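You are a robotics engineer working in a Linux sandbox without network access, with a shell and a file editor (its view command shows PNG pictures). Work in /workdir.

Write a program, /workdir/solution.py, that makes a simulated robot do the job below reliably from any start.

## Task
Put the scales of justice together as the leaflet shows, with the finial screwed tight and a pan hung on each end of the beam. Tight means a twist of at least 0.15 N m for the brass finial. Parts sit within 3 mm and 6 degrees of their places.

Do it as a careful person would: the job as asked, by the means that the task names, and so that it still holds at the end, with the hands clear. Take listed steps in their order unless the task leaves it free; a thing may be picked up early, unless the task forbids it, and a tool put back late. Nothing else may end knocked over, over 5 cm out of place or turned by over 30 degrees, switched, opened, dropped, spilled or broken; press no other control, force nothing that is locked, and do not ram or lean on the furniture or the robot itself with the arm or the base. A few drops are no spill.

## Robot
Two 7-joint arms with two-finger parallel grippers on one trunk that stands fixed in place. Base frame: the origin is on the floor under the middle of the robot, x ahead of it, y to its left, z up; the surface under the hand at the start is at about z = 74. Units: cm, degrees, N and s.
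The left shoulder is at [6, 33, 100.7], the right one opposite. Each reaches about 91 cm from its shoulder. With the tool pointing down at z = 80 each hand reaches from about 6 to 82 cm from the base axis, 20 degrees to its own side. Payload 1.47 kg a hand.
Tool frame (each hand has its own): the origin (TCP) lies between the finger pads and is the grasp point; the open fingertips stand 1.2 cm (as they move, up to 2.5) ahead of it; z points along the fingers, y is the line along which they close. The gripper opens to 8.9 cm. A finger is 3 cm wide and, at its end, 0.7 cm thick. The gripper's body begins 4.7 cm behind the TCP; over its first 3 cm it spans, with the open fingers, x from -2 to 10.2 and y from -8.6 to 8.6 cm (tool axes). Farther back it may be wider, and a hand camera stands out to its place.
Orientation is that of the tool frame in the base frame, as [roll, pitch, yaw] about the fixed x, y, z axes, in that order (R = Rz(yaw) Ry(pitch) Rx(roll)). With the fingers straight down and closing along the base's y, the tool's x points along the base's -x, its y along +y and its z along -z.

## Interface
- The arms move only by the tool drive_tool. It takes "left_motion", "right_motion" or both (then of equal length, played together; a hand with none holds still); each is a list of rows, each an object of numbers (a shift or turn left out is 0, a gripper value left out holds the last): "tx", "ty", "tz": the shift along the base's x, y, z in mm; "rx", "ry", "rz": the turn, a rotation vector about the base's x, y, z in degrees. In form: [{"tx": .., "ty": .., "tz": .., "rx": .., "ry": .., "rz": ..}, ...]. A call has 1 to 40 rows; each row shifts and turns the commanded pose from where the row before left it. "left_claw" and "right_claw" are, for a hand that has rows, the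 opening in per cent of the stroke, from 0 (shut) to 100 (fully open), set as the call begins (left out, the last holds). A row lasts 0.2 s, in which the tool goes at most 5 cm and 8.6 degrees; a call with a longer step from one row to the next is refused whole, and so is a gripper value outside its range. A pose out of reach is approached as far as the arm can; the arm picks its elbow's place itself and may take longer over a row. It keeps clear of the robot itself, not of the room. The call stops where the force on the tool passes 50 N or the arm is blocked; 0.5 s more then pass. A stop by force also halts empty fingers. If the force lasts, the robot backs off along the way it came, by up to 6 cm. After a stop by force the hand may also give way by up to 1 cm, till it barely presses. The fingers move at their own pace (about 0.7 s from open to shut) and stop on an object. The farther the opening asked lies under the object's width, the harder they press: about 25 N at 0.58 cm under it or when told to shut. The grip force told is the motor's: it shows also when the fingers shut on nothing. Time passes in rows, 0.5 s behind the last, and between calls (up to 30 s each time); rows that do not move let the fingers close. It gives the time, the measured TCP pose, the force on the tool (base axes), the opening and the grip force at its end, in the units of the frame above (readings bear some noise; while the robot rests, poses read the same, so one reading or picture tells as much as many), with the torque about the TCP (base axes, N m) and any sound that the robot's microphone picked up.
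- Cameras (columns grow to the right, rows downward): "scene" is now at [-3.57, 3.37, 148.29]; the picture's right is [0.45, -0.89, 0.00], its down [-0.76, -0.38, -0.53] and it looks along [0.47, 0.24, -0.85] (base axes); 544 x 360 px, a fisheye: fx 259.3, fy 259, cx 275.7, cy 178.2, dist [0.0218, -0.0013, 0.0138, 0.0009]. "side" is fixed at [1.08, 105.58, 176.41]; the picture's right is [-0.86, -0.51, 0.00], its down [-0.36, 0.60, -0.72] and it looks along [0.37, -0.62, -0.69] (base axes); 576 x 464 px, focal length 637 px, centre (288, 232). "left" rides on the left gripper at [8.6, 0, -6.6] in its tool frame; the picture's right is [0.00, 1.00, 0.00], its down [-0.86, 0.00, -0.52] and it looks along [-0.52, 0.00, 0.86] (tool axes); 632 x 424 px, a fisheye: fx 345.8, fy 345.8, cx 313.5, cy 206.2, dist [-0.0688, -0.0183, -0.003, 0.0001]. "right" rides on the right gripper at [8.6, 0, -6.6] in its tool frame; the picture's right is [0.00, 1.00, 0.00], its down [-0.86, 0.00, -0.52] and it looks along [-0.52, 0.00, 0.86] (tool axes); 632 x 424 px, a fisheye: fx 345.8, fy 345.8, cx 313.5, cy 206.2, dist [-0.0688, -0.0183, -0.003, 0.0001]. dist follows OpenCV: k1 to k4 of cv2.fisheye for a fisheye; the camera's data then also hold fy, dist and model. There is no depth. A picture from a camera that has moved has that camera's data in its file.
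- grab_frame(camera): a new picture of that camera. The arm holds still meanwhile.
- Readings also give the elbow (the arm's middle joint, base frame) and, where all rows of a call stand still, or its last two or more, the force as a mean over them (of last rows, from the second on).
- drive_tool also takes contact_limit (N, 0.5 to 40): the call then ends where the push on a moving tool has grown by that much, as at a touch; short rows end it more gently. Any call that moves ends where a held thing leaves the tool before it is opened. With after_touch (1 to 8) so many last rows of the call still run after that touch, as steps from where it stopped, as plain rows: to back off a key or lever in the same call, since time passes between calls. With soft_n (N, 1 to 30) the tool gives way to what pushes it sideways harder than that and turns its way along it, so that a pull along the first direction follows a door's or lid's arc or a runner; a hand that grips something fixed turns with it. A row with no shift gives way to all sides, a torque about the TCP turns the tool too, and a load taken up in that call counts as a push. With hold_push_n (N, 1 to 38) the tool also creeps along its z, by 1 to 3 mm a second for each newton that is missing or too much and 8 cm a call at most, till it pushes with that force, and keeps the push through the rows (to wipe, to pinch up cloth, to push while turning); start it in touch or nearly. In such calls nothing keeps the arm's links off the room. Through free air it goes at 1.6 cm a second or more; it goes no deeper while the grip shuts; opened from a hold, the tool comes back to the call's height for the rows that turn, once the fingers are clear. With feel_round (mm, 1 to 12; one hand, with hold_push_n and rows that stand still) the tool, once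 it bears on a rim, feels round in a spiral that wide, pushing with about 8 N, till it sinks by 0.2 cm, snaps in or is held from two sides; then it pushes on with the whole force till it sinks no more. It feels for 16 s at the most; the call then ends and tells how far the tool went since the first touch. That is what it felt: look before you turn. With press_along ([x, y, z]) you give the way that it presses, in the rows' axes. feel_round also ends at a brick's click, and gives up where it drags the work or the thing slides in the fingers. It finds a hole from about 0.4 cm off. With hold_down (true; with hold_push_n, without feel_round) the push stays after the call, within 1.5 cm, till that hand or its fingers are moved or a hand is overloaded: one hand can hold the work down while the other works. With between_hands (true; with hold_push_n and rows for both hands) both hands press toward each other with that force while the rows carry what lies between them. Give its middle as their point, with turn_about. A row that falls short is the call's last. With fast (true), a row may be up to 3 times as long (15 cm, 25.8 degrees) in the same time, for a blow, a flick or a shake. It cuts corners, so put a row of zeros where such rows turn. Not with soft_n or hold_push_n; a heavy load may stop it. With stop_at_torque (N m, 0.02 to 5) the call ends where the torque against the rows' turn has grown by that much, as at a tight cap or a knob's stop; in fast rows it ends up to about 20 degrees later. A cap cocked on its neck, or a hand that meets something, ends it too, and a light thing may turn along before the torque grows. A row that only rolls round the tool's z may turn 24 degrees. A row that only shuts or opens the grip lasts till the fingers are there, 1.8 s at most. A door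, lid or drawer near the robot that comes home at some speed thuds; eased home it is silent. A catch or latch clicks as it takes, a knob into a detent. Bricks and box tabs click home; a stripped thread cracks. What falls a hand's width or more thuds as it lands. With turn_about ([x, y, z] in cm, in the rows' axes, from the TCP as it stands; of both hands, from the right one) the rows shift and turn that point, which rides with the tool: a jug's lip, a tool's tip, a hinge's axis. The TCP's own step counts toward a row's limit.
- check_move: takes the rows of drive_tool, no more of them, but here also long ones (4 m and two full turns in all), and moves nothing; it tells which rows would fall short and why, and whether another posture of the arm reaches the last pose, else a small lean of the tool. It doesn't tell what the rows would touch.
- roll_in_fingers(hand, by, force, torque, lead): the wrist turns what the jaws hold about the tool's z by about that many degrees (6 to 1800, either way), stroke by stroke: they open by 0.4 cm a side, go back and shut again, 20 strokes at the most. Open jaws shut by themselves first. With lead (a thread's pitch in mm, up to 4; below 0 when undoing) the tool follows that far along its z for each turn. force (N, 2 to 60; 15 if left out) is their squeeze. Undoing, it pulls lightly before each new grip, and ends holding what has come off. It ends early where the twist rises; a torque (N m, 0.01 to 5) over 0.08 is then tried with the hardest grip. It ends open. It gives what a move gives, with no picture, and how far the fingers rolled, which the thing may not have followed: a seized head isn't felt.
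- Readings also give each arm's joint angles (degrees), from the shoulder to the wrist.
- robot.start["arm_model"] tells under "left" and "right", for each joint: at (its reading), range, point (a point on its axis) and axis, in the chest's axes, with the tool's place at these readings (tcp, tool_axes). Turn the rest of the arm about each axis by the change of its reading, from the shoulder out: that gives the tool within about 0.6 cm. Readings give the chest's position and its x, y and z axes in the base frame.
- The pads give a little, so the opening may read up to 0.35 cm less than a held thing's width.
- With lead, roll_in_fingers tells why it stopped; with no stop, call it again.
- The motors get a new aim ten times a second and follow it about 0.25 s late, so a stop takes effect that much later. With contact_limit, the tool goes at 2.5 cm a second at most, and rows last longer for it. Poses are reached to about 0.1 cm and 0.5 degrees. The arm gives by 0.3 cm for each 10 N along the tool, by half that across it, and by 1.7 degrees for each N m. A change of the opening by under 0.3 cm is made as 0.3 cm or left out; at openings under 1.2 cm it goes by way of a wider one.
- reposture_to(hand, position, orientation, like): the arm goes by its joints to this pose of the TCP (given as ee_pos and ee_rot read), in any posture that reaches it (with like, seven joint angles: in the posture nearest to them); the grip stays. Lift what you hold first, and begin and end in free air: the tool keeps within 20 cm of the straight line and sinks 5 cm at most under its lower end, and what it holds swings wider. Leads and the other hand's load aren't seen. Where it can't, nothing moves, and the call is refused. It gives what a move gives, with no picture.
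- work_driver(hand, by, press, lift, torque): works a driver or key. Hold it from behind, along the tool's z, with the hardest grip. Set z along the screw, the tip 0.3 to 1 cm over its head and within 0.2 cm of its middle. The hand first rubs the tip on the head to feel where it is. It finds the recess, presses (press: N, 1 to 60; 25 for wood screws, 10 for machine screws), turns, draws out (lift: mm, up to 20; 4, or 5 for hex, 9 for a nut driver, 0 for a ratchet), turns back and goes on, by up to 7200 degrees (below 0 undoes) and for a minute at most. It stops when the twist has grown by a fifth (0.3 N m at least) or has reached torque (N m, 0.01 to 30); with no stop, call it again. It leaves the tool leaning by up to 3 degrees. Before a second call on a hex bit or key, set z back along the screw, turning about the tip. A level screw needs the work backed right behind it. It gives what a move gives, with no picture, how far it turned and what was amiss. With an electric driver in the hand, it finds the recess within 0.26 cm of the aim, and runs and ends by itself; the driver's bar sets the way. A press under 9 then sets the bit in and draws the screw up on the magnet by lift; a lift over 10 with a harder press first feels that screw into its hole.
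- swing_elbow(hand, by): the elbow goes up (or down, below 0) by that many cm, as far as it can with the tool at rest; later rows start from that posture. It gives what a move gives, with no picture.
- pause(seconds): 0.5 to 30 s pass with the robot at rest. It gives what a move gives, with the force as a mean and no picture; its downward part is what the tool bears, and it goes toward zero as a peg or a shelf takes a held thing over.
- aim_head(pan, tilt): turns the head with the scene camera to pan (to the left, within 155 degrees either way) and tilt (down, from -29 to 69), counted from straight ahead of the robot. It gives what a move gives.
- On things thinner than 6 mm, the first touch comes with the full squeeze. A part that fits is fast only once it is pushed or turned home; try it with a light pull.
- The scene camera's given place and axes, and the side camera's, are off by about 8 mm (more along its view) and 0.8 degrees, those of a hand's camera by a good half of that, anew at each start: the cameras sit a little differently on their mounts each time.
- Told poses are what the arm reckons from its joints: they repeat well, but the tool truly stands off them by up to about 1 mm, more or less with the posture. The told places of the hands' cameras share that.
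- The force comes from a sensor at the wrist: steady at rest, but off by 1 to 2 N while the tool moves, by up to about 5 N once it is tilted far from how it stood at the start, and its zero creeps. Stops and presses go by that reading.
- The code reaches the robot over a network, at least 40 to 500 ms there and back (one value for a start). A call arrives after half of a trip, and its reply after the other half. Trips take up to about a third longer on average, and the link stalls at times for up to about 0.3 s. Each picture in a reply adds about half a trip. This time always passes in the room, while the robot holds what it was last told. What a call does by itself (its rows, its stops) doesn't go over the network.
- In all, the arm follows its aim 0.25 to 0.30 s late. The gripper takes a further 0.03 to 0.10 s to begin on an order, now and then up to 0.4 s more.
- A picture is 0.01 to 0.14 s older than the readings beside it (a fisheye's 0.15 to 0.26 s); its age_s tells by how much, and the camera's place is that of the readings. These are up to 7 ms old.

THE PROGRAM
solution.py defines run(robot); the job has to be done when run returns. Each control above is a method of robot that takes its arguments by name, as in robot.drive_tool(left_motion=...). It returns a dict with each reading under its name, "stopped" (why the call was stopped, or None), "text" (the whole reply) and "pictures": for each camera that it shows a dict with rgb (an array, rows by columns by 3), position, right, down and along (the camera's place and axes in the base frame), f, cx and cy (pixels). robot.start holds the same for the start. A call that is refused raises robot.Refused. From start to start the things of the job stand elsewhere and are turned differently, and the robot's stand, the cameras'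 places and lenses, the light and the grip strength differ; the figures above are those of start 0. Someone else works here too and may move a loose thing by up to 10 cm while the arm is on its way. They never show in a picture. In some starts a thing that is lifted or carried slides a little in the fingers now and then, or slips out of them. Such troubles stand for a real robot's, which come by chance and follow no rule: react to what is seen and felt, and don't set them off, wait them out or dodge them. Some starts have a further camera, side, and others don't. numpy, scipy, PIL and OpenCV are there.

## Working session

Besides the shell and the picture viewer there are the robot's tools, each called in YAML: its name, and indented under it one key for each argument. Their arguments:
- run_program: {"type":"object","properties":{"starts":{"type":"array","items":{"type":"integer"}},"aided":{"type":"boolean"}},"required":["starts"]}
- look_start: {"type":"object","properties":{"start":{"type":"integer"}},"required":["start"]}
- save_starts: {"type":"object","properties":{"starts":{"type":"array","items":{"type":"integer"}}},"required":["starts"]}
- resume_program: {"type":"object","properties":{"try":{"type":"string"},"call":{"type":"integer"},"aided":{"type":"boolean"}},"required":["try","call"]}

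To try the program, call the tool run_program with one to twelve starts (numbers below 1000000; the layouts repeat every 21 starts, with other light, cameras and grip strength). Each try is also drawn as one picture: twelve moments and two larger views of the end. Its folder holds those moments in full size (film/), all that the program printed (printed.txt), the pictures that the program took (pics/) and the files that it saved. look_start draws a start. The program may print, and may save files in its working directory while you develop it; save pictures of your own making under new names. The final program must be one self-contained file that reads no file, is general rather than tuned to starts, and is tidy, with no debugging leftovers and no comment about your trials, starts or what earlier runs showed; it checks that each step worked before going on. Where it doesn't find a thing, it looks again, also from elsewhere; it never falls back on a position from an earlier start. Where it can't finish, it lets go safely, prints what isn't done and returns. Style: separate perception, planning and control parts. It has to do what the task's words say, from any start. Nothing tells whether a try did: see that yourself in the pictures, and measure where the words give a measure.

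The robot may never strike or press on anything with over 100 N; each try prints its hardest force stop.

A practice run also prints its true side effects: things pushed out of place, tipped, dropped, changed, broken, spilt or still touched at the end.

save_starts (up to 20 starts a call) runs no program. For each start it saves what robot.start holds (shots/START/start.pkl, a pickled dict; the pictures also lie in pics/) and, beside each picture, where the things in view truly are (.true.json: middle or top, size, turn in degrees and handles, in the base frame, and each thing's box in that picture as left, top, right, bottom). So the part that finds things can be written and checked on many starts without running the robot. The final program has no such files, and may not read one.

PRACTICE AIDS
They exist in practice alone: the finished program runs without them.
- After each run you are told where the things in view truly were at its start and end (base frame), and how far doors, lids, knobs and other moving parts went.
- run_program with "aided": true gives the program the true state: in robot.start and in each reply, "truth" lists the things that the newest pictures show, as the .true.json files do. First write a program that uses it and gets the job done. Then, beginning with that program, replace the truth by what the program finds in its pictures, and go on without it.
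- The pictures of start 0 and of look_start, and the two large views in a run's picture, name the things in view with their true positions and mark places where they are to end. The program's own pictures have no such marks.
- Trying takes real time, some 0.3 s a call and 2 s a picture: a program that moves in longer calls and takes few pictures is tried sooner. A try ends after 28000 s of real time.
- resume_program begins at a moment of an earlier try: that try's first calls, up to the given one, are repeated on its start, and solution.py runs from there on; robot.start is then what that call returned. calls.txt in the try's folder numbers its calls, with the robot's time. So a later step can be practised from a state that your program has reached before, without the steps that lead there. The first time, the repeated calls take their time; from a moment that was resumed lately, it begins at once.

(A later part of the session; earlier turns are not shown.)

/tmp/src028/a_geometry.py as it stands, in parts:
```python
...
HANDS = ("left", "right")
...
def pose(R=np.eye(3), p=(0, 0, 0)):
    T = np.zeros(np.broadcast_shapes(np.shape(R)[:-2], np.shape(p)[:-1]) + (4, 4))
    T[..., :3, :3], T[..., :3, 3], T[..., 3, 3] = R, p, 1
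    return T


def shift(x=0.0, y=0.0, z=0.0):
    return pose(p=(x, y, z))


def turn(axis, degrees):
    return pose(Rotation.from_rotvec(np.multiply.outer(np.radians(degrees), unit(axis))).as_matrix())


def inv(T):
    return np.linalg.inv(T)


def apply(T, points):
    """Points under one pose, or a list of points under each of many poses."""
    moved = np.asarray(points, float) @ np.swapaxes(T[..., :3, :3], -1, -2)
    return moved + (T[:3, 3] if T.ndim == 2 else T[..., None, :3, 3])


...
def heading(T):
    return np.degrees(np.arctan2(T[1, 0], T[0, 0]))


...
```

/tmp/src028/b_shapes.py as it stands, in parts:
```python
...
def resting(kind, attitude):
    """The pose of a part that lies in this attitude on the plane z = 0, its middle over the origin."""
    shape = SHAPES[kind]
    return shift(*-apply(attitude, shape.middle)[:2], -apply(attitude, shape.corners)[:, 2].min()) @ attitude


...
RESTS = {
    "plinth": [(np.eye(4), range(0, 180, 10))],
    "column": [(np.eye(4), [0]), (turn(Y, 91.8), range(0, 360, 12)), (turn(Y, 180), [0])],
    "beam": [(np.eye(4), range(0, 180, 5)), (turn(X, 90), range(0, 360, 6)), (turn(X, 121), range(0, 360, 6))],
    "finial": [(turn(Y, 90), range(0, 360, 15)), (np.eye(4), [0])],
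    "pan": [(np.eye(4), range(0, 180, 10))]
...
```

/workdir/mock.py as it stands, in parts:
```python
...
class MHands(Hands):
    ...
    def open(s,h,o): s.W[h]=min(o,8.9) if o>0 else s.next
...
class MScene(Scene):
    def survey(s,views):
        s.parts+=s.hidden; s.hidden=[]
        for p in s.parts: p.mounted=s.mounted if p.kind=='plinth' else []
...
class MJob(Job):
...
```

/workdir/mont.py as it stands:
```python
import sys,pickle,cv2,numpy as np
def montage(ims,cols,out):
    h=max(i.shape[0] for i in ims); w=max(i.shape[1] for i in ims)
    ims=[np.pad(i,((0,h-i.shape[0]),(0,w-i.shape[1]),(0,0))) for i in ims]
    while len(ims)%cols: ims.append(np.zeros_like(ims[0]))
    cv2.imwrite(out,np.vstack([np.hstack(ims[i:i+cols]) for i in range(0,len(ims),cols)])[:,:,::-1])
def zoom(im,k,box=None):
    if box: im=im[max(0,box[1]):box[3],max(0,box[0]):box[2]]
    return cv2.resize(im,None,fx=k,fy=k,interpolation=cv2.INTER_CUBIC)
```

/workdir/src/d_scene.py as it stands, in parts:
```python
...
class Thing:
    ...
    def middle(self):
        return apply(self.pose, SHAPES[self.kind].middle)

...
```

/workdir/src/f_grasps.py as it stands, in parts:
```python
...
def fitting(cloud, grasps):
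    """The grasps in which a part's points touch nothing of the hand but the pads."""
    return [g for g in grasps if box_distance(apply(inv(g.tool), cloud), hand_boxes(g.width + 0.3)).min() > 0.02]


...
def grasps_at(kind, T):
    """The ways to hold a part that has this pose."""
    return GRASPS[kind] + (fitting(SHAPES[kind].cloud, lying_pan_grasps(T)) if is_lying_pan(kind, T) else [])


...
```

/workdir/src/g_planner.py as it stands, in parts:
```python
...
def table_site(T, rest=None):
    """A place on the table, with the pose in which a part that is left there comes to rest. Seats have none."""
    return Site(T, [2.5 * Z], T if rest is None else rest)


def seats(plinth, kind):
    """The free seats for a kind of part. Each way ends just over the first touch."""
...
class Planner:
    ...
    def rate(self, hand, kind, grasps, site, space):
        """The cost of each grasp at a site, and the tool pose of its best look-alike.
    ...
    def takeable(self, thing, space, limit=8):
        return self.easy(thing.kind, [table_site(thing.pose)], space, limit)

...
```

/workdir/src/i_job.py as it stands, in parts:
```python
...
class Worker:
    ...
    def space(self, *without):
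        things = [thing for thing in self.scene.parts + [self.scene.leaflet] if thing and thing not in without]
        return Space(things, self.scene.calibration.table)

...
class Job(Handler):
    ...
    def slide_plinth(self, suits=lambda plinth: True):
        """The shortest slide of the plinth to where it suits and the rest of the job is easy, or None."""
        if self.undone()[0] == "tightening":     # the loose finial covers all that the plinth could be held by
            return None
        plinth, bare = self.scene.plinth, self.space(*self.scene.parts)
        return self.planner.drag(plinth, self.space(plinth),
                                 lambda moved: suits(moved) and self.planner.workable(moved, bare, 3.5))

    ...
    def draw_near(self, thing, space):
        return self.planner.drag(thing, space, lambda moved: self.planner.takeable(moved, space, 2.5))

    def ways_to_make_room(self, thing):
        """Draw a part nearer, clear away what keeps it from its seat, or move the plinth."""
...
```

```bash
cd /workdir && cat src/f_grasps.py; cat dev.py; cat cover.py
```

```text
# ---------------------------------------------------------------------------
# Planning: the ways to hold each part
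# ---------------------------------------------------------------------------

Grasp = namedtuple("Grasp", "tool width cost carries")   # tool: its pose in the part's frame


def pinch(width, tip, tilt, cost, frame=np.eye(4), carries=True):
    """A grasp along the frame's y, either way round.

    The hand leans from the frame's z towards its x, with the middle of the
    fingertips at tip (x, z). A grasp that does not carry only serves to drag."""
    tool = frame @ shift(tip[0], 0, tip[1]) @ turn(Y, tilt) @ turn(X, 180) @ shift(z=-fingertip(width))
    return [Grasp(tool @ turn(Z, spin), width, cost, carries) for spin in (0, 180)]


def sine_cosine(degrees):
    return np.array([np.sin(np.radians(degrees)), np.cos(np.radians(degrees))])


def plinth_grasps():
    """By the rod, else by the stud or the finial once the rod is covered."""
    for tilt in (0, 20, 40, 55):
        sine, cosine = sine_cosine(tilt)
        for azimuth, width in ((0, 0.5), (90, 1.0)):
            yield from pinch(width, (-sine, 12.5 - cosine), tilt, tilt / 60 + 1 - width, turn(Z, azimuth), False)
        for azimuth in range(0, 180, 30):
            for width, cost in ((0.45, 3), (2 * FINIAL_RADIUS, 6)):
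                tip = (-FINGER_HALF_WIDTH * cosine * (tilt > 0), FINIAL_SEAT + 0.25 + FINGER_HALF_WIDTH * sine)
                yield from pinch(width, tip, tilt, tilt / 60 + cost, turn(Z, azimuth), False)


def column_grasps():
    for tilt in (0, 12, 25, 40):
        yield from pinch(3.2, (0, 10.7) - 1.7 * sine_cosine(tilt), tilt, tilt / 60)
    for tilt in (45, 60, 75, 90, 110, 130):
        for bite in (1.2, 0.6):
            yield from pinch(2.55, (0, 6.0) - bite * sine_cosine(tilt), tilt, 2.2 - bite)
    for width, height, tilts in ((2.55, 2.8, [90]), (2.55, 4.0, [110, 135]), (2.55, 7.3, [45, 70]),
                                 (3.94, 0.3, [105, 135, 150]), (3.29, 10.7, [45, 60])):
        for tilt in tilts:
            yield from pinch(width, (0, height) - 0.6 * sine_cosine(tilt), tilt, width, carries=False)


def beam_grasps():
    for tilt in (0, 15, 30, 45):
        tip = (-min(1.1, tilt / 23), 0.2 + FINGER_HALF_WIDTH * sine_cosine(tilt)[0])
        yield from pinch(1.95, tip, tilt, (tilt / 25) ** 2)
    for side in (90, -90):
        for bite in (0.55, 0.1):
            yield from pinch(BEAM_HEIGHT, (3.6, -bite), 0, 2 - bite, shift(z=BEAM_HEIGHT / 2) @ turn(X, side))
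    for side in (75, -75, 90, -90, 105, -105, 121, -121):
        for tilt, bite in ((0, 0.75), (0, 0.3), (20, 0.3), (-20, 0.3), (35, -0.3), (-35, -0.3)):
            yield from pinch(1.15, (3.6, -bite), tilt, 2 - bite, shift(z=BEAM_HEIGHT / 2) @ turn(X, side), False)
    for azimuth in (45, 65, 90, 115, 135, 225, 245, 270, 295, 315):
        for tilt in (20, 30, 40):
            yield from pinch(0.4, (0, 1.15 + tilt / 110), tilt, tilt / 20, shift(PIN_SPAN) @ turn(Z, azimuth), False)


def finial_grasps():
    width = 2 * FINIAL_RADIUS
    for tilt in (0, 15):
        yield from pinch(width, (0, 0.4 + tilt / 50), tilt, tilt / 30)
    for tilt, floors in ((30, [-0.3, 0.15]), (45, [-0.3, 0.15]), (60, [-0.3, 0.15]), (75, [0.15]), (90, [-0.6]),
                         (110, [-0.3]), (130, [0.4])):
        for floor in floors:
            sine, cosine = FINGER_HALF_WIDTH * np.abs(sine_cosine(tilt))
            overlap = FINIAL_DRUM - floor - min(sine, 0.9) * (tilt < 70)
            yield from pinch(width, (0.2 - FINIAL_RADIUS + cosine, floor + sine), tilt, max(0.0, 1.5 - overlap))
    for aside in (0, 0.8):
        yield from pinch(FINIAL_HEIGHT, (aside, -0.35), 0, 2.5, shift(z=FINIAL_HEIGHT / 2) @ turn(X, 90))
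    yield from pinch(FINIAL_HEIGHT, (0, -0.15), 0, 3, shift(z=FINIAL_HEIGHT / 2) @ turn(X, 90), False)


def pan_grasps():
    """By the boss. Pads that meet the stays let the pan twist and lean, which will only do for dragging."""
    for azimuth in range(0, 180, 15):
        on_boss = abs(azimuth - 90) <= 45
        for tilt in (0, 12, 25, 40):
            for low in (BOSS_BOTTOM + 0.2, BOSS_BOTTOM + 0.45):
                cost = tilt / 50 + abs(azimuth - 90) / 45 + 3 * (low - BOSS_BOTTOM - 0.2)
                yield from pinch(2.2 if on_boss else 2.35, (0, low), tilt, cost, turn(Z, azimuth), on_boss)


def is_lying_pan(kind, T):
    return kind == "pan" and lean(T) > 45


def upper_side(T):
    """The turn about a lying part's own axis that points its x upward."""
    return turn(Z, np.degrees(np.arctan2(T[2, 1], T[2, 0])))


def lying_pan_grasps(T):
    """By the boss, from the side that is up, as deep as the fingers can go; across the dish for dragging.

    A pan can only be stood up if that leaves the hand's camera over the fingers."""
    for azimuth in (0, 18, -18, 32, -32):
        for tilt in (65, 85, 105, 125, 145):
            yield from pinch(6.75, (0, 0.8) - 0.7 * sine_cosine(tilt), tilt, 1, upper_side(T) @ turn(Z, azimuth), False)
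    floor = apply(T, SHAPES["pan"].corners)[:, 2].min() + 0.11
    ends = [(side * FINGER_HALF_WIDTH, 0, fingertip(2.2)) for side in (1, -1)]
    for tilt in (50, 62, 74, 84, 92):
        sine, cosine = sine_cosine(tilt)
        for aside in (-1.0, -0.5, 0, 0.5, 0.85, 1.15, 1.45):
            for bite in np.arange(1.0, 0.15, -0.05):
                tip = (-aside * cosine - bite * sine, (BOSS_BOTTOM + BOSS_TOP) / 2 + aside * sine - bite * cosine)
                grasps = pinch(2.2, tip, tilt, 1.8 - 1.5 * bite, upper_side(T))
                if apply(T @ grasps[0].tool, ends)[:, 2].min() > floor:
                    yield from (grasp._replace(carries=grasp.tool[2, 0] > 0) for grasp in grasps)
                    break


def finial_grip(plinth):
    """Where the TCP has to be to roll the finial by its drum, for this pose of the plinth."""
    return apply(plinth, (THREAD_TOP + 0.45 + fingertip(2 * FINIAL_RADIUS)) * Z)


def box_distance(points, boxes):
    """How far each point lies outside the nearest box, along the axis where that is most."""
    middles, halves = boxes.mean(-1), np.diff(boxes)[..., 0] / 2
    return np.min([(np.abs(points - middle) - half).max(-1) for middle, half in zip(middles, halves)], axis=0)


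def fitting(cloud, grasps):
    """The grasps in which a part's points touch nothing of the hand but the pads."""
    return [g for g in grasps if box_distance(apply(inv(g.tool), cloud), hand_boxes(g.width + 0.3)).min() > 0.02]


GRASPS = {kind: fitting(SHAPES[kind].cloud, grasps) for kind, grasps in (
    ("plinth", plinth_grasps()), ("column", column_grasps()), ("beam", beam_grasps()),
    ("finial", finial_grasps()), ("pan", pan_grasps()))}


def grasps_at(kind, T):
    """The ways to hold a part that has this pose."""
    return GRASPS[kind] + (fitting(SHAPES[kind].cloud, lying_pan_grasps(T)) if is_lying_pan(kind, T) else [])


def renewed(grasp, tool, thing):
    """A grasp that was planned with this tool pose, for the part as measured since: a lying pan may have rolled."""
    if not is_lying_pan(thing.kind, thing.pose):
        return grasp
    return grasp._replace(tool=upper_side(thing.pose) @ inv(upper_side(tool @ inv(grasp.tool))) @ grasp.tool)


import pickle,glob,json,time,sys
for f in sorted(glob.glob('/workdir/src/*.py')): exec(compile(open(f).read(),f,'exec'))
sys.path.insert(0,'/workdir')
from mont import *
np.set_printoptions(precision=3,suppress=True,linewidth=170)
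def overlay(view,pieces,box=True,size=620,screens=(),camera=None):
    cam=view.pose if camera is None else camera; pts=[];found=[]
    hands=[view.fingers]
    for i,p in enumerate(pieces):
        t=Trace(view,cam,p,[(s,T) for j,(s,_,T) in enumerate(pieces) if j!=i]+list(screens)+(hands if p[1]!='dark' else []),2)
        if len(t.pixels)==0: continue
        o,w=t.offsets(np.zeros(2),1.7); pts.append(t.pixels); found.append((t.pixels+t.normals*o[:,None])[w>0])
    if not pts: return view.rgb
    pts=np.vstack(pts); found=np.vstack(found)
    lo=np.maximum(pts.min(0)-10,0).astype(int); hi=np.minimum(pts.max(0)+10,view.size).astype(int)
    if not box: lo=np.zeros(2,int); hi=view.size
    k=min(8,size/max(hi-lo)); im=zoom(view.rgb,k,(*lo,*hi))
    for P,c in ((found,(0,255,0)),(pts,(255,0,0))):
        for a in P: cv2.circle(im,tuple(((a-lo+.5)*k-.5).round().astype(int).tolist()),1,c,-1)
    return im
NAMES={'marble plinth':'plinth','reeded column':'column','balance beam':'beam','hanging pan':'pan','brass finial':'finial'}
def report(sc,truth):
    for t in truth:
        if t['name'] not in NAMES: print('  ',t); continue
        k=NAMES[t['name']]; c=[p for p in sc.parts if p.kind==k]
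        if not c: print('  MISSING',k); continue
        p=min(c,key=lambda p:np.linalg.norm(p.middle-t['centre']))
        yaw=heading(p.pose) if k!='finial' else np.degrees(np.arctan2(p.pose[1,2],p.pose[0,2]))
        print('  ',k,(p.middle-t['centre']).round(2),round((yaw-t['yaw']+90)%180-90,1) if k!='column' else '',round(getattr(p,'fit',0),2),end=';')
    print()
def load(run,n):
    d=pickle.load(open(f'/workdir/runs/{run}/view{n:03d}.pkl','rb')); s=d['state']; sc=Scene()
    sc.calibration.mean,sc.calibration.information,sc.calibrated=s['cal'][0].copy(),s['cal'][1].copy(),s['cal'][2]
    sc.parts=[Thing(*p) for p in s['parts']]; sc.mounted+=s['mounted']; sc.fallen=s['fallen']
    if sc.plinth: sc.plinth.mounted=sc.mounted
    sc.held=s['held'] and Thing(*s['held']); sc.leaflet=None if s['leaflet'] is None else Thing('leaflet',s['leaflet'])
    if sc.held: sc.held.pose=d['tool']@inv(s['grasp'][0])
    return sc,loadview(run,n,sc),d
def loadview(run,n,sc):
    d=pickle.load(open(f'/workdir/runs/{run}/view{n:03d}.pkl','rb'))
    p=dict(d['picture']); p['rgb']=cv2.imdecode(p['rgb'],1)
    return View(d['hand'],p,sc.calibration,d['tool'],d['opening'])
def planner(n=0): return Planner(pickle.load(open(f'/workdir/shots/{n}/start.pkl','rb')))
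def space(sc,*wo): return Space([t for t in sc.parts+[sc.leaflet] if t and t not in wo],sc.calibration.table)
def rawview(run,name,sc,like,opening):
    """a view from an unaided run's picture; like = a dev pkl of the same start and hand"""
    p=json.load(open(f'/workdir/runs/{run}/pics/{name}.json')); p['rgb']=cv2.imread(f'/workdir/runs/{run}/pics/{name}.png')[:,:,::-1].copy()
    hand=name.split('_')[1]; v0=View(hand,like['picture']|dict(rgb=p['rgb']),sc.calibration,like['tool'],opening)
    v=View(hand,p,sc.calibration,np.eye(4),opening); tool=v.told@inv(v0.told)@like['tool']
    return View(hand,p,sc.calibration,tool,opening)
import os; os.environ['OMP_NUM_THREADS']='1'
from dev import *
P=planner(0); lay=pickle.load(open('layouts.pkl','rb'))
for kind,idx in eval(sys.argv[1]):
    rng=np.random.default_rng(0); att=RESTS[kind][idx][0]; res={}
    for n in range(int(sys.argv[2])):
        L=Thing('leaflet',dict(lay[n%21])['leaflet']); sp=Space([L],74.0)
        T=turn(Z,rng.uniform(0,360))@resting(kind,att); gap=(0.1,1.0,3.0)[n%3]
        T=L.pose@shift(-gap-apply(T,SHAPES[kind].corners)[:,0].max(),rng.uniform(-21,21))@T; T[2,3]+=74-L.pose[2,3]
        gs=grasps_at(kind,T); c=np.array([g.carries for g in gs])
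        ok=np.isfinite(np.minimum(*[P.rate(h,kind,gs,table_site(T),sp)[0] for h in HANDS]))
        res[gap]=res.get(gap,'')+('T' if (ok&c).any() else 'd' if ok.any() else '.')
    print(kind,idx,' '.join('%s:%s'%x for x in res.items()),flush=True)
```

```bash
cd /workdir && cat mock.py | head -120; ls runs/031_start91/pics | tail -20; sed -n 1,60p src/b_shapes.py | head -80; grep -n "RESTS" -A8 src/b_shapes.py | head -40
```

```text
"""Offline kinematic mock: perfect perception, random drops and moves."""
import os; os.environ['OMP_NUM_THREADS']='1'; os.environ['OPENBLAS_NUM_THREADS']='1'
exec(open('/workdir/dev.py').read())
import traceback
def layout(n):
    st=pickle.load(open(f'/workdir/shots/{n}/start.pkl','rb'))
    if os.path.exists(f'/workdir/layouts.pkl'): return st,pickle.load(open('/workdir/layouts.pkl','rb'))[n]
    raise SystemExit('no layouts')
class MHands(Hands):
    def __init__(s,job,start):
        s.job=job; s.readings=start; s.T={h:Hands.tool(s,h) for h in HANDS}; s.J={h:Hands.joints(s,h) for h in HANDS}; s.W={h:8.9 for h in HANDS}; s.next=0; s.time=0
    def tool(s,h): return s.T[h].copy()
    def joints(s,h): return s.J[h].copy()
    def opening(s,h): return s.W[h]
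    def follow(s,h,path,step=3.5,**o):
        job=s.job; arm=job.planner.arms[h]
        pts=np.vstack([line(a,b) for a,b in zip([s.T[h]]+list(path),path)])
        drop=None
        if job.scene.held and len(path)>6 and job.drops>0 and job.rng.random()<job.pdrop: drop=job.rng.integers(2,len(pts))
        near=job.space().hand_gap(pts,s.W[h]).min()
        if near<-0.05: job.note('  HAND HITS %.2f %s'%(near,traceback.extract_stack()[-3].name+'/'+traceback.extract_stack()[-2].name))
        for i,T in enumerate(pts):
            J=arm.follow(T[None],s.J[h])
            if J is None: J=arm.follow(np.array([T,T,T]),s.J[h]) 
            if J is None: job.note('  SHORT',traceback.extract_stack()[-3].name,traceback.extract_stack()[-2].name,T[:3,3].round(1),s.J[h].round(),arm.stretch(T).round(1)); return 'short'
            s.J[h]=J[-1]; s.T[h]=T.copy()
            if i==drop:
                job.drops-=1; s.W[h]=0; job.fall(job.scene.held,T@inv(job.grasp.tool)); return 'left'
    def reposture(s,h,g,j): s.T[h]=g.copy(); s.J[h]=j.copy()
    def open(s,h,o): s.W[h]=min(o,8.9) if o>0 else s.next
    def feel(s,h,w): pass
    def screw(s,*a): return True
    def bears_twist(s,*a): return True
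class MScene(Scene):
    def survey(s,views):
        s.parts+=s.hidden; s.hidden=[]
        for p in s.parts: p.mounted=s.mounted if p.kind=='plinth' else []
    def update(s,v): pass
    def locate(s,t,v,rise=0): return t in s.parts
    def locate_plinth(s,v): return True
    def locate_held(s,v): pass
    def deviation(s,i,v): return np.eye(4)
class MJob(Job):
    def __init__(s,n,seed=0,drops=0,moves=0,verbose=False):
        st,parts=layout(n)
        class R: start=st
        Job.__init__(s,R); s.hands=MHands(s,st); s.scene=MScene(); s.rng=np.random.default_rng(seed*100+n)
        s.scene.hidden=[Thing(k,T.copy()) for k,T in parts if k!='leaflet']; s.scene.leaflet=Thing('leaflet',dict(parts)['leaflet'])
        s.drops,s.moves,s.pdrop,s.notes,s.verbose=drops,moves,0.3,[],verbose; s.picks=0
    def note(s,*a):
        s.notes.append(' '.join(map(str,a)))
        if s.verbose: _print(*a,flush=True)
    def view(s): return None
    def valid(s,t):
        c=t.cloud
        return Space([p for p in s.scene.parts+s.scene.hidden+[s.scene.leaflet] if p is not t],74).distance(c).min()>0.3 and 25<t.middle[0] and -50<t.middle[1]<70
    def fall(s,thing,T):
        t=Thing(thing.kind,T); at=t.middle
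        if t.kind=='plinth': t.mounted=s.scene.mounted
        while True:
            att=RESTS[t.kind][s.rng.integers(len(RESTS[t.kind]))][0]
            t.pose=shift(*(at[:2]+s.rng.normal(0,4,2)),74)@turn(Z,s.rng.uniform(0,360))@resting(t.kind,att)
            if s.valid(t): break
        s.scene.hidden.append(t); s.note('  FALLS',t.kind,t.middle.round(1),'lean %.0f'%lean(t.pose))
    def pick(s,thing,move):
        s.hands.next=move.grasp.width; s.picks+=1
        if s.moves and s.rng.random()<0.3:
            s.moves-=1; T=thing.pose
            while True:
                a=s.rng.uniform(0,7); thing.pose=shift(9*np.cos(a),9*np.sin(a))@T
                if s.valid(thing): break
            s.note('  MOVED',thing.kind,thing.middle.round(1))
        if s.verbose: _print('  pick',thing.kind,move.hand,'cost %.1f tilt %.0f w %.1f'%(move.cost,180-lean(move.tool),move.grasp.width),move.tool[:3,3].round(1),'->','seat' if move.site.rest is None else 'table',move.site.pose[:3,3].round(1),'lean %.0f'%lean(move.site.pose))
        Job.pick(s,thing,move)
    def lower(s,goal,beyond=0.7):
        s.hands.straight(s.hand,goal); return 0.0
    def drop_off(s):
        h=s.scene.held; Job.drop_off(s); s.fall(h,s.tool)
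_print=print
def trial(n,**k):
    global print
    job=MJob(n,**k); t=time.time()
    print=lambda *a: None if str(a[0]).startswith(('the column sits','the beam sits','the pan sits','the finial sits','the finial is home')) else job.note(*a)
    try: job.work()
    except Exception: job.note(traceback.format_exc())
    print=_print
    from itertools import groupby
    _print(n,k,'%.0fs'%(time.time()-t),'picks',job.picks,'|',' | '.join(m.strip()+('' if c==1 else ' x%d'%c) for m,c in [(m,len(list(g))) for m,g in groupby(job.notes)])[:1500],flush=True)
    return job
if __name__=='__main__':
    a=sys.argv
    for n in eval(a[1]): trial(n,**eval('dict(%s)'%(a[2] if len(a)>2 else '')))
176_right.json
176_right.png
179_right.json
179_right.png
185_right.json
185_right.png
190_left.json
190_left.png
194_left.json
194_left.png
197_left.json
197_left.png
200_left.json
200_left.png
204_left.json
204_left.png
207_left.json
207_left.png
210_left.json
210_left.png
# ---------------------------------------------------------------------------
# Shapes of the parts (each has its origin in the middle of its underside)
# ---------------------------------------------------------------------------

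STEP_TOP = 3.0           # upper step of the plinth
ROD_TOP = 14.85          # shoulder between the flat rod and its threaded stud
FINIAL_SEAT = 14.95      # where the finial is tight on the beam
THREAD_TOP = 15.45       # where the finial comes to rest before it is screwed
STUD_TOP = 16.4
COLUMN_HEIGHT = 11.0
BEAM_HEIGHT = 0.95
PIN_SPAN = 8.5           # from the middle of the beam to a pin
PIN_TOP = 2.5
BOSS_BOTTOM, BOSS_TOP = 7.5, 8.6
FINIAL_DRUM = 1.7
FINIAL_RADIUS = 1.225
FINIAL_HEIGHT = 3.84


def circle(count):
    angle = np.arange(count) * 2 * np.pi / max(count, 1)
    return np.c_[np.cos(angle), np.sin(angle), np.zeros(count)]


def segment(a, b, count):
    """Sample points on a straight edge and its direction at each."""
    a, b = np.array(a, float), np.array(b, float)
    steps = (np.arange(count)[:, None] + 1) / (count + 1)
    return a + steps * (b - a), np.tile(unit(b - a), (count, 1))


def joined(edges):
    return np.vstack([points for points, _ in edges]), np.vstack([directions for _, directions in edges])


def rectangle(length, width):
    return np.array([(-1, -1), (1, -1), (1, 1), (-1, 1)]) * (length / 2, width / 2)


class Prism:
    """A convex prism along a frame's z; samples are per long, short and upright edge."""

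    def __init__(self, outline, low, high, samples=(0, 0, 0), frame=np.eye(4)):
        outline = np.array(outline, float)
        following = np.roll(outline, -1, axis=0)
        side = unit(following - outline)
        normals = np.c_[side[:, 1], -side[:, 0], np.zeros(len(side))]
        self.normals = np.vstack([normals, Z, -Z]) @ frame[:3, :3].T
        self.offsets = np.r_[(normals[:, :2] * outline).sum(1), high, -low] + self.normals @ frame[:3, 3]
        self.corners = apply(frame, [(*p, z) for z in (low, high) for p in outline])
        edges = []
        for i, (a, b) in enumerate(zip(outline, following)):
            edges += [segment((*a, z), (*b, z), samples[i % 2]) for z in (low, high)]
            edges.append(segment((*a, low), (*a, high), samples[2]))
        points, directions = joined(edges)
        self.edges = apply(frame, points), directions @ frame[:3, :3].T

    def contour(self, eye):
        return self.edges

200:RESTS = {
201-    "plinth": [(np.eye(4), range(0, 180, 10))],
202-    "column": [(np.eye(4), [0]), (turn(Y, 91.8), range(0, 360, 12)), (turn(Y, 180), [0])],
203-    "beam": [(np.eye(4), range(0, 180, 5)), (turn(X, 90), range(0, 360, 6)), (turn(X, 121), range(0, 360, 6))],
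204-    "finial": [(turn(Y, 90), range(0, 360, 15)), (np.eye(4), [0])],
205-    "pan": [(np.eye(4), range(0, 180, 10))]
206-    + [(turn(Y, 106.6) @ turn(Z, roll), range(0, 360, 15)) for roll in (0, 45, 90, 135)],
207-}
208-
```

```bash
cd /workdir && cat > t91.py <<'E'
exec(open('/workdir/mock.py').read().split("if __name__")[0])
n=91%21
job=MJob(n,verbose=True); sc=job.scene; sc.survey([])
print([(p.kind,p.middle.round(1)) for p in sc.parts], sc.leaflet.pose[:3,3].round(1), heading(sc.leaflet.pose))
pl=sc.plinth; pl.pose=shift(67.1,1.7,74)@turn(Z,91)
for k in ('column','beam'):
    sc.parts.remove(next(p for p in sc.parts if p.kind==k)); sc.mounted.append((k,inv(pl.pose)@seats(pl,k)[0].pose))
f=next(p for p in sc.parts if p.kind=='finial')
T=turn(Z,float(sys.argv[1]))@resting('finial',RESTS['finial'][0][0]); f.pose=shift(0,0,74)@T; f.pose=shift(*(np.array([80.1,4.6])-f.middle[:2]))@f.pose
print(f.middle)
P=job.planner
rest=job.space(f,pl)
print('takeable',P.takeable(f,job.space(f)),'w/o plinth',P.takeable(f,rest,4),P.takeable(f,rest,8))
gs=grasps_at('finial',f.pose)
for sp in (job.space(f),rest):
  for h in HANDS:
    c=P.rate(h,'finial',gs,table_site(f.pose),sp)[0]; print(h,np.sort(c+[g.cost for g in gs])[:6])
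t=time.time()
print('draw',job.draw_near(f,job.space(f)) is not None, job.draw_near(f,rest) is not None,time.time()-t)
for o,m in job.ways_to_make_room(f): print(o.kind, m and (m.cost,m.site.pose[:3,3]),time.time()-t)
print('any slide', job.slide_plinth() is not None)
gs=fitting(apply(inv(pl.pose),pl.cloud),grasps_at('plinth',pl.pose)); print(len(gs))
for h in HANDS:
    c=P.rate(h,'plinth',gs,table_site(pl.pose),job.space(pl))[0]; print(h,np.sort(c+[g.cost for g in gs])[:6])
E
python t91.py -125; python t91.py 55
```

```text
[('plinth', array([70. ,  1.7, 82.2])), ('column', array([76.5, 22.6, 79.5])), ('beam', array([44.3,  5.9, 75.2])), ('pan', array([54.1, 31.8, 78.3])), ('pan', array([ 47.4, -10.6,  78.3])), ('finial', array([68.2, 37.8, 75.2]))] [84.5 30.5 74. ] 0.0
[80.1    4.6   75.225]
takeable False w/o plinth True True
left [inf inf inf inf inf inf]
right [inf inf inf inf inf inf]
left [2.665 3.165 3.756 4.255   inf   inf]
right [1.12  1.334 1.497 1.803   inf   inf]
draw False True 0.18067646026611328
finial None 0.23365402221679688
plinth (np.float64(3.358646596841403), array([64.1, -1.3, 74. ])) 1.7926864624023438
any slide True
96
left [3.359 3.369 3.401 3.452 3.579 3.596]
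right [3.36  3.372 3.456 3.529 3.778 3.79 ]
[('plinth', array([70. ,  1.7, 82.2])), ('column', array([76.5, 22.6, 79.5])), ('beam', array([44.3,  5.9, 75.2])), ('pan', array([54.1, 31.8, 78.3])), ('pan', array([ 47.4, -10.6,  78.3])), ('finial', array([68.2, 37.8, 75.2]))] [84.5 30.5 74. ] 0.0
[80.1    4.6   75.225]
takeable False w/o plinth True True
left [inf inf inf inf inf inf]
right [inf inf inf inf inf inf]
left [2.608 2.665 3.165 3.756 3.789 4.255]
right [0.741   inf   inf   inf   inf   inf]
draw False True 0.1697390079498291
finial None 0.21066713333129883
plinth (np.float64(3.358646596841403), array([64.1, -1.3, 74. ])) 1.6744189262390137
any slide True
96
left [3.359 3.369 3.401 3.452 3.579 3.596]
right [3.36  3.372 3.456 3.529 3.778 3.79 ]
```

```bash
cd /workdir && cat src/d_scene.py
```

```text
# ---------------------------------------------------------------------------
# Perception: finding the parts by their silhouettes
# ---------------------------------------------------------------------------

PARTS = ("plinth", "column", "beam", "finial", "pan", "pan")
FIXED = 1e-6             # the doubt about something that cannot change
PERCHED_DOUBT = (0.4, 0.4, 0.2, 0.06, 0.06, 0.1)

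Find = namedtuple("Find", "score fill kind pose")


def colour_of(kind):
    return "marble" if kind == "plinth" else "brass"


class Thing:
    """A part or the leaflet. The plinth carries what is mounted on it, as (kind, offset)."""

    def __init__(self, kind, T, perched=False):
        self.kind, self.pose, self.mounted = kind, T, []
        self.perched = perched   # it need not rest flat on the table
        self.fit = 1.0           # the share of its outline that lay on edges when it was last seen
        self.rise = 0.0          # how much higher it seemed to that camera than it is

    @property
    def pieces(self):
        return [(SHAPES[kind], colour_of(kind), self.pose @ offset)
                for kind, offset in [(self.kind, np.eye(4))] + self.mounted]

    @property
    def middle(self):
        return apply(self.pose, SHAPES[self.kind].middle)

    @property
    def cloud(self):
        return np.vstack([apply(T, shape.cloud) for shape, _, T in self.pieces])

    def moved(self, motion):
        """A copy, as it would stand after a motion."""
        copy = Thing(self.kind, motion @ self.pose)
        copy.mounted = list(self.mounted)
        return copy

    def body(self, rise=FIXED):
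        """A body that may slide and turn on the table, or in all ways if perched. Hung pans are left out."""
        if self.perched:
            return Body(self.pieces, shift(*self.middle), PERCHED_DOUBT)
        spin = FIXED if self.kind in ROUND and abs(self.pose[2, 2]) > 0.9 else 0.2
        pieces = [piece for i, piece in enumerate(self.pieces) if i == 0 or piece[0] is not SHAPES["pan"]]
        return Body(pieces, shift(*self.middle), (1, 1, rise, FIXED, FIXED, spin), grounded=True)


def screens_of(things):
    return [(shape, T) for thing in things for shape, _, T in thing.pieces]


class Clues:
    """What a view says for and against a part, pixel by pixel, leaving out what is known."""

    def __init__(self, view, leaflet, screens=()):
        self.view = view
        self.clear = view.shows(view.grid) & ~view.behind(*view.fingers)
        if leaflet:
            self.clear &= ~grown(view.behind(SHAPES["leaflet"], leaflet.pose), 4)
        self.explain(screens)

    def explain(self, screens):
        claimed = np.zeros_like(self.clear)
        for shape, T in screens:
            if apply(inv(self.view.pose) @ T, shape.middle)[2] > 0:
                claimed |= self.view.silhouette(shape, T)
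        self.free = self.clear & ~grown(claimed, 2)
        maps = {name: layer[::COARSE, ::COARSE] for name, layer in self.view.maps.items()}
        maps["brass"] = np.maximum(maps["brass"], 0.7 * maps["glare"])
        self.table, self.marble = maps["table"] * self.clear, maps["marble"] * self.clear
        self.evidence = {colour: (1.2 * maps[colour] - 0.2) * self.free - 0.8 * self.table
                         for colour in ("brass", "marble")}

    def weigh(self, kind, T):
        """The evidence for a part at this pose, the number of pixels that could give some, and of all its pixels."""
        outlines = self.view.outlines(SHAPES[kind], T)
        corner, stencil = cutout(outlines)
        return [float((window(layer, corner, stencil.shape[::-1]) * stencil).sum())
                for layer in (self.evidence[colour_of(kind)], self.free)] + [float(stencil.sum())]

    def votes(self, points, plinth):
        """The evidence for brass at each point of a grid, and which points are in plain sight."""
        pixels = self.view.project(points) / COARSE
        layers = np.dstack([self.evidence["brass"] - 0.5 * self.table - 1.3 * self.marble, self.free, self.table])
        votes, free, table = np.moveaxis(self.view.sample(layers.astype(np.float32), pixels), -1, 0)
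        seen = self.view.shows(pixels * COARSE) & (free > 0.5)
        unsure, local = seen & (table < 0.5), inv(plinth.pose)
        seen[unsure] = ~SHAPES["plinth"].hides(apply(local, self.view.pose[:3, 3]), apply(local, points[unsure]))
        return votes * seen, seen

    def spots(self, colour, height):
        """Where blobs of a colour lie on the table, if their middles are at this height."""
        count, labels, stats, centres = cv2.connectedComponentsWithStats((self.evidence[colour] > 0.4).astype(np.uint8))
        spots = []
        for label in 1 + np.flatnonzero(stats[1:, cv2.CC_STAT_AREA] >= 20):
            ring = grown(labels == label, 5) & self.free & (labels == 0)
            spot = self.view.cast(centres[label] * COARSE, height)
            if self.table[ring].sum() > 0.4 * ring.sum() and np.linalg.norm(spot - self.view.pose[:3, 3]) < 75:
                spots.append((stats[label, cv2.CC_STAT_AREA], spot))
        return spots


def cutout(outlines):
    """The corner and the mask of the smallest window round some outlines."""
    points = np.vstack(outlines)
    corner = np.floor(points.min(0)).astype(int)
    return corner, paint(outlines, corner, np.ceil(points.max(0)).astype(int) - corner + 1)


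def window(layer, corner, size):
    """A part of a map, with zeros beyond its border."""
    move = np.float32([[1, 0, -corner[0]], [0, 1, -corner[1]]])
    return cv2.warpAffine(layer.astype(np.float32, copy=False), move, tuple(map(int, size)), flags=cv2.INTER_NEAREST)


def slide_match(kind, T, clues, reach, slack):
    """The shift over the table that fits a part best. Views may disagree by slack."""
    shape, step = SHAPES[kind], reach / 12
    span = np.arange(-12, 13) * step
    slides = np.stack(np.meshgrid(span, span, 0), -1)[:, :, 0]
    middle = apply(T, shape.middle)
    total = np.zeros(slides.shape[:2], np.float32)
    for clue in clues:
        moves = np.round((clue.view.project(middle + slides) - clue.view.project(middle)) / COARSE).astype(int)
        least, most = moves.min((0, 1)), moves.max((0, 1))
        corner, stencil = cutout(clue.view.outlines(shape, T))
        patch = window(clue.evidence[colour_of(kind)], corner + least, most - least + stencil.shape[::-1])
        response = cv2.matchTemplate(patch, stencil.astype(np.float32), cv2.TM_CCORR)
        scores = response[moves[..., 1] - least[1], moves[..., 0] - least[0]]
        total += 0.1 * scores + 0.9 * cv2.dilate(scores, np.ones((1 + 2 * round(slack / step),) * 2))
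    return total.max(), shift(*slides[np.unravel_index(total.argmax(), total.shape)]) @ T


def match(kind, poses, clues, slack):
    """The best fit of a part near one of these poses, which share a place on the table."""
    middle = apply(poses[0], SHAPES[kind].middle)
    clues = [clue for clue in clues if clue.view.shows(clue.view.project(middle))]
    if not clues:
        return Find(0, 0, kind, poses[0])
    fits = sorted((slide_match(kind, T, clues, 4.5, slack) for T in poses), key=lambda fit: -fit[0])
    score, T = max((slide_match(kind, T, clues, 1.8, slack) for _, T in fits[:4]), key=lambda fit: fit[0])
    _, free, whole = np.transpose([clue.weigh(kind, T) for clue in clues])
    return Find(score, score / (free.sum() + 1) if (free > 0.5 * whole).any() else 0, kind, T)


def nudge_match(kind, T, clue, frame, steps):
    """Nudge a pose by ever finer steps (twists in a frame) while its silhouette gains by it."""
    best = clue.weigh(kind, T)[0]
    for scale in (1, 1, 1, 0.5, 0.5, 0.5, 0.25, 0.25, 0.125):
        for step in np.vstack([steps, np.negative(steps)]):
            nudged = frame @ twist(scale * step) @ inv(frame) @ T
            score = clue.weigh(kind, nudged)[0]
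            if score > 1.005 * best + 1:
                best, T = score, nudged
    return T


def brass_field(clues, plinth, low, high, step):
    """A grid of points, and how well the views agree that each lies in brass of no known part."""
    points = np.stack(np.meshgrid(*map(np.arange, low, high, [step] * 3), indexing="ij"), -1)
    total, count = 0, 1
    for clue in clues:
        votes, seen = clue.votes(points, plinth)
        total, count = total + votes, count + seen
    return points, total / count


def brass_places(clues, plinth):
    """Where most unknown brass is, low over the table or at any height by the plinth; the likeliest first."""
    table = plinth.pose[2, 3]
    points, field = brass_field(clues, plinth, (24, -52, table + 0.5), (100, 77, table + 20), 1.0)
    field *= (points[..., 2] < table + 9) | (np.linalg.norm((points - plinth.middle)[..., :2], axis=-1) < 13)
    mass = uniform_filter(np.maximum(field - 0.3, 0), 5, mode="constant")
    for _ in range(3):
        if mass.max() > 0.002:
            place = points[np.unravel_index(mass.argmax(), mass.shape)]
            mass[np.linalg.norm(points - place, axis=-1) < 10] = 0
            yield place


def poses_within(kind, points, field, chains=400):
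    """Distinct poses of a part, in any attitude, that lie well inside the brass of a field."""
    shape, chance = SHAPES[kind], np.random.default_rng(0)
    cloud = chance.permutation(shape.cloud)[:90] - shape.middle
    origin, step = points[0, 0, 0], points[1, 1, 1] - points[0, 0, 0]

    def inside(poses):
        return map_coordinates(field, ((apply(poses, cloud) - origin) / step).T, order=1, cval=-1.5).mean(0)

    seeds = points[field >= np.sort(field, axis=None)[-300]]
    poses = pose(Rotation.from_quat(chance.normal(size=(chains, 4))).as_matrix(), chance.choice(seeds, chains))
    scores = inside(poses)
    for scale in np.geomspace(2.0, 0.08, 150):
        sizes = scale * np.r_[1, 1, 1, 1 / np.sqrt(np.var(cloud, 0).sum() - np.var(cloud, 0))]
        tried = poses @ twist(chance.normal(size=(chains, 6)) * sizes * (chance.random((chains, 6)) < 0.4))
        gains = np.maximum(inside(tried) - scores, 0)
        poses[gains > 0], scores = tried[gains > 0], scores + gains
    found, tree = [], cKDTree(shape.cloud)
    for T in poses[np.argsort(-scores)[:min(120, np.sum(scores > 0))]] @ shift(*-shape.middle):
        if all(tree.query(apply(inv(other) @ T, shape.corners))[0].max() > 0.7 for other in found):
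            found.append(T)
    return found[:8]


def stay_heading(T, views, screens, span):
    """A pan's pose turned about its axis, by up to span degrees, till its two thin stays lie on lines in the views."""
    angles = np.arange(-span, span + 1)
    turned, bare = T @ turn(Z, angles), Shape(SHAPES["pan"].solids[:2])
    stays = [(np.linspace(cone.a, cone.b, 24)[2:-2], np.tile(cone.axes[2], (20, 1))) for cone in SHAPES["pan"].solids[2:]]
    points, along = joined(stays)
    points, along = apply(turned, points), apply(pose(turned[:, :3, :3]), along)
    merit = 0
    for view in views:
        eye = view.pose[:3, 3]
        across = unit(np.cross(along, points - eye)) * (0.13 + 0.005 * np.linalg.norm(points - eye, axis=-1, keepdims=True))
        left, middle, right = (view.sample(view.smooth, view.project(points + side * across)) for side in (-1, 0, 1))
        dark, bright = np.minimum(left, right) - middle, middle - np.maximum(left, right)
        contrast = np.linalg.norm(np.maximum(dark, 0) + 0.4 * np.maximum(bright, 0), axis=-1)
        seen = view.shows(view.project(points))
        for shape, place in [(bare, T), view.fingers] + screens:
            seen &= ~shape.hides(apply(inv(place), eye), apply(inv(place), points.reshape(-1, 3))).reshape(seen.shape)
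        merit = merit + (np.sqrt(np.maximum(contrast - 4, 0)) * seen).sum(1)
    merit = np.convolve(merit, (0.7, 1, 0.7), "same")
    return turned[np.argmax(merit * (1 + 0.3 * np.exp(-(angles / 20) ** 2)))] if merit.max() > 50 else T


def fit_near(kind, T, frame, doubt, views, screens):
    """A part fitted close to a pose, and its body. A pan is then turned by its stays and fitted again."""
    bodies = [Body(Thing(kind, T).pieces, frame, doubt) for _ in range(3)]
    for body, reaches in zip(bodies, ((10, 6, 3, 2, 2), (5, 3, 2, 2), (2, 2, 2))):
        adjust([body], views, screens, reaches)
    body = max(bodies, key=lambda body: body.support)
    if kind == "pan":
        T = stay_heading(body.motion @ T, views, screens, 25)
        body = Body(Thing(kind, T).pieces, frame, doubt)
        adjust([body], views, screens, (2, 2))
    return body.motion @ T, body


def find_leaflet(views, table):
    """The leaflet, by its lower edge: it covers the table behind that, but not before it or beside it."""
    step = 0.5
    spots = np.stack(np.meshgrid(np.arange(60, 104, step), np.arange(-50, 75, step), table, indexing="ij"), -1)[:, :, 0]
    covered, count = 0, 0.5
    for view in views:
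        pixels = view.project(spots)
        seen = view.shows(pixels) * view.sample(Clues(view, None).clear.astype(np.float32), pixels / COARSE)
        covered, count = covered + seen * (1 - 2 * view.sample(view.maps["table"], pixels)), count + seen
    span = np.arange(-26, 26.1, step)
    offsets = np.stack(np.meshgrid(span, span, 0, indexing="ij"), -1)[:, :, 0]
    best, leaflet = 0.4, None
    for yaw in np.arange(-30, 31, 1.5):
        depth, aside, _ = np.moveaxis(apply(turn(Z, -yaw), offsets), -1, 0)
        beyond = np.abs(aside) - LEAFLET_WIDTH / 2
        kernel = (np.abs(depth) < 1.5) * np.where(beyond < 0, np.sign(depth), -3.0 * (beyond < 3) * (depth > 0))
        scores = cv2.filter2D((covered / count).astype(np.float32), -1, kernel / np.abs(kernel).sum(),
                              borderType=cv2.BORDER_CONSTANT)
        if scores.max() > best:
            spot = spots[np.unravel_index(scores.argmax(), scores.shape)]
            best, leaflet = scores.max(), Thing("leaflet", shift(*spot) @ turn(Z, yaw))
    return leaflet


# ---------------------------------------------------------------------------
# Perception: the scene as far as it is known
# ---------------------------------------------------------------------------

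GOOD_FIT = 0.4           # the least share of a part's outline that has to lie on edges
FAIR_FIT = 0.5           # a held part that fits less well than this is tried in other attitudes
SURE_FIT = 0.68          # a fallen part that fits less well than this may be perched

# A held part may slide over the pads and swing between them; a pan, with its low boss, may also lean sideways.
IN_HAND_DOUBT = dict.fromkeys(SHAPES, (0.5, 0.15, 0.5, 0.015, 0.15, 0.04)) | {"pan": (0.5, 0.1, 0.5, 0.08, 0.15, 0.04)}
IN_HAND_STEPS = np.diag([0.4, 0, 0.4, 0.06, 0.08, 0])[[0, 2, 4, 3]]
IN_HAND_SWINGS = np.setdiff1d(np.arange(-42, 43, 7), 0)


class Scene:
    def __init__(self):
        self.calibration = Calibration()
        self.calibrated = False
        self.leaflet = None
        self.parts = []          # what stands or lies on the table
        self.held = None         # the part in the working hand
        self.mounted = []        # shared with the plinth, and kept while that is lost from sight
        self.fallen = set()      # kinds that may rest in any way

    @property
    def plinth(self):
        return next((part for part in self.parts if part.kind == "plinth"), None)

    @property
    def missing(self):
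        kinds = list(PARTS)
        for kind in [part.kind for part in self.others()] + [kind for kind, _ in self.mounted]:
            kinds.remove(kind)
        return kinds

    def others(self, *things):
        return [part for part in self.parts + [self.held] if part and part not in things]

    def screens(self, thing):
        """All that may cover a thing in a picture, with what is mounted on it."""
        return screens_of(self.others(thing)) + screens_of([thing])[1:]

    def survey(self, views):
        """Find the leaflet and all parts afresh. The first survey also calibrates the cameras."""
        self.parts = []
        self.leaflet = self.leaflet or find_leaflet(views, self.calibration.table)
        for _ in range(3):
            found = self._detect(views)
            if found and not self.calibrated:
                self._calibrate(found, views)
            for thing in found:
                self._confirm(thing, [thing.pose], views)
            self.fallen.update(self.missing)

    def search(self, views, hints):
        """Look for fallen parts in any attitude, such as on the plinth. Hints are likely (kind, pose) pairs."""
        for part in self.others(self.plinth):
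            if part.kind in self.fallen and part.fit < SURE_FIT:
                self.parts.remove(part)
                hints = hints + [(part.kind, part.pose)]
        clues = [Clues(view, self.leaflet) for view in views]
        for kind in self.missing:
            for clue in clues:
                clue.explain(screens_of(self.others(self.plinth)) + screens_of([self.plinth])[1:])
            for place in brass_places(clues, self.plinth):
                low = np.maximum(place - 12, (0, -99, self.calibration.table))
                starts = poses_within(kind, *brass_field(clues, self.plinth, low, place + 12, 0.3))
                starts += [T for hinted, T in hints if hinted == kind and np.linalg.norm(T[:3, 3] - place) < 12]
                near = sorted((view for view in views if view.shows(view.project(place))),
                              key=lambda view: np.linalg.norm(view.pose[:3, 3] - place))[:7]
                if starts and near:
                    self.parts.append(Thing(kind, starts[0], perched=True))
                    if self._confirm(self.parts[-1], starts, near):
                        break

    def forget(self, thing):
        """Give up what was known of a part; it may have fallen."""
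        self.parts = [part for part in self.parts if part is not thing]
        self.held = None if self.held is thing else self.held
        self.fallen.add(thing.kind)

    def update(self, view):
        """Forget the parts that a view shows to be gone, and find them if it shows where they went."""
        clue = Clues(view, self.leaflet)
        for part in list(self.parts):
            if view.shows(view.project(part.middle)):
                clue.explain(self.screens(part))
                score, free, whole = clue.weigh(part.kind, part.pose)
                if free > max(0.4 * whole, 40) and score < 0.05 * free:
                    self.parts.remove(part)
        if self.missing:
            for thing in self._detect([view]):
                self._confirm(thing, [thing.pose], [view])

    def locate(self, thing, views, rise=FIXED):
        """Measure a part closely; it is forgotten if it does not fit."""
        if thing not in self.parts:
            return False
        slid = match(thing.kind, [thing.pose], [Clues(views[-1], self.leaflet, self.screens(thing))], 0).pose
        starts = [thing.pose, slid] if apart(slid, thing.pose)[0] > 0.4 else [thing.pose]
        return self._confirm(thing, starts, views, rise)

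    def locate_plinth(self, views):
        """Measure the plinth closely against this camera, and how far the beam has turned in its play."""
        plinth = self.plinth
        if not self.locate(plinth, views, rise=0.1):
            return False
        for index, (kind, offset) in enumerate(self.mounted):
            deviation = self.deviation(index, views) if kind == "beam" else None
            if deviation is not None:
                self.mounted[index] = kind, offset @ turn(Z, heading(deviation))
                return self._confirm(plinth, [plinth.pose], views, 0.1)
        return True

    def locate_held(self, view):
        """Measure how the held part sits in the fingers; if it fits badly, it may have swung between the pads."""
        held, screens, fits = self.held, screens_of(self.parts), []
        pads, steps = view.tool @ shift(z=1.5), IN_HAND_STEPS[:3 + (held.kind == "pan")]
        nudged = nudge_match(held.kind, held.pose, Clues(view, self.leaflet, screens), pads, steps)
        for starts in ((held.pose, nudged), pads @ turn(Y, IN_HAND_SWINGS) @ inv(pads) @ held.pose):
            fits += [fit_near(held.kind, start, pads, IN_HAND_DOUBT[held.kind], [view], screens) for start in starts]
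            T, body = max(fits, key=lambda fit: fit[1].support)
            if body.fit > FAIR_FIT:
                break
        held.pose, held.fit = T if body.fit >= GOOD_FIT else held.pose, body.fit

    def deviation(self, index, views):
        """How far a mounted part is seen from its seat, as a pose in the seat's frame, or None."""
        kind, offset = self.mounted[index]
        seat = shift(z=self.plinth.rise) @ self.plinth.pose @ offset
        tilt, spin = {"pan": (0.04, 0.2), "beam": (0.01, 0.1)}.get(kind, (0.01, FIXED))
        doubt = (0.05, 0.05, 0.5, tilt, tilt, spin)
        screens = self.screens(self.plinth)
        del screens[index - len(self.mounted)]
        T, body = fit_near(kind, seat, seat @ shift(z=BOSS_BOTTOM * (kind == "pan")), doubt, views,
                           screens + screens_of([self.plinth])[:1])
        return inv(seat) @ T if body.fit > GOOD_FIT else None

    def _calibrate(self, things, views):
        prior = self.calibration.information
        for reaches in ((12, 8, 5, 3), (4, 2, 2)):
            self.calibration.information = prior
            bodies = [thing.body() for thing in things]
            adjust(bodies, views, (), reaches, learn=True)
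            for thing, body in zip(things, bodies):
                thing.pose = body.motion @ thing.pose
        self.leaflet = find_leaflet(views, self.calibration.table) or self.leaflet
        self.calibrated = True

    def _confirm(self, thing, starts, views, rise=FIXED):
        """Fit a part to the edges in the views from the best of some poses, or forget it."""
        screens, fits = screens_of(self.others(thing)), []
        for start in starts:
            thing.pose = start
            for reaches in ((10, 6, 3), (3, 2, 2)):
                body = thing.body(rise)
                adjust([body], views, screens, reaches)
                risen = 0 if thing.perched else (body.motion @ thing.pose - thing.pose)[2, 3]
                thing.pose = shift(z=-risen) @ body.motion @ thing.pose
                if thing.kind == "pan" and reaches[0] > 3:
                    thing.pose = stay_heading(thing.pose, views, screens, 90)
            fits.append((body.support * body.fit, body.fit, risen, thing.pose))
        _, thing.fit, thing.rise, thing.pose = max(fits, key=lambda fit: fit[0])
        if thing.fit < GOOD_FIT:
            self.parts.remove(thing)
        return thing.fit >= GOOD_FIT

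    def _detect(self, views):
        """Find what is missing among the blobs that nothing known accounts for."""
        clues = [Clues(view, self.leaflet) for view in views]
        found = []
        for colour in ("marble", "brass"):
            kinds = [kind for kind in RESTS if colour_of(kind) == colour]
            if not set(kinds) & set(self.missing):
                continue
            for clue in clues:
                clue.explain(screens_of(self.others()))
            spots = [spot for clue in clues for spot in clue.spots(colour, self.calibration.table + 1.5)]
            tried, finds = [], []
            for _, spot in sorted(spots, key=lambda pair: -pair[0])[:30]:
                if all(np.linalg.norm(spot - other) > 2.5 for other in tried):
                    tried.append(spot)
                    finds.append(max(self._readings(kinds, spot, clues), key=lambda find: find.score))
            taken = [part.cloud for part in self.parts]
            for find in sorted(finds, key=lambda find: -find.score):
                thing = Thing(find.kind, find.pose)
                if find.fill > 0.35 and all(cKDTree(cloud).query(thing.cloud)[0].min() > 0.3 for cloud in taken):
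                    taken.append(thing.cloud)
                    if find.kind in self.missing:
                        self._enter(thing, clues)
                        found.append(thing)
        return found

    def _readings(self, kinds, spot, clues):
        """The best fit at a spot of each kind in each of its likely rests."""
        for kind in kinds:
            for attitude, yaws in RESTS[kind][:None if kind in self.fallen else 1 + (kind == "finial")]:
                place = shift(*spot[:2], self.calibration.table) @ turn(Z, np.array(yaws)) @ resting(kind, attitude)
                yield match(kind, place, clues, 0.2 if self.calibrated else 0.8)

    def _enter(self, thing, clues):
        """Take up a found part. The plinth is turned so that what is mounted on it shows."""
        def shown(T):
            return sum(clue.weigh(kind, T @ offset)[0] for kind, offset in self.mounted for clue in clues)

        if thing.kind == "plinth":
            thing.mounted = self.mounted
            thing.pose = max(thing.pose @ symmetries("plinth"), key=shown)
        self.parts.append(thing)
```

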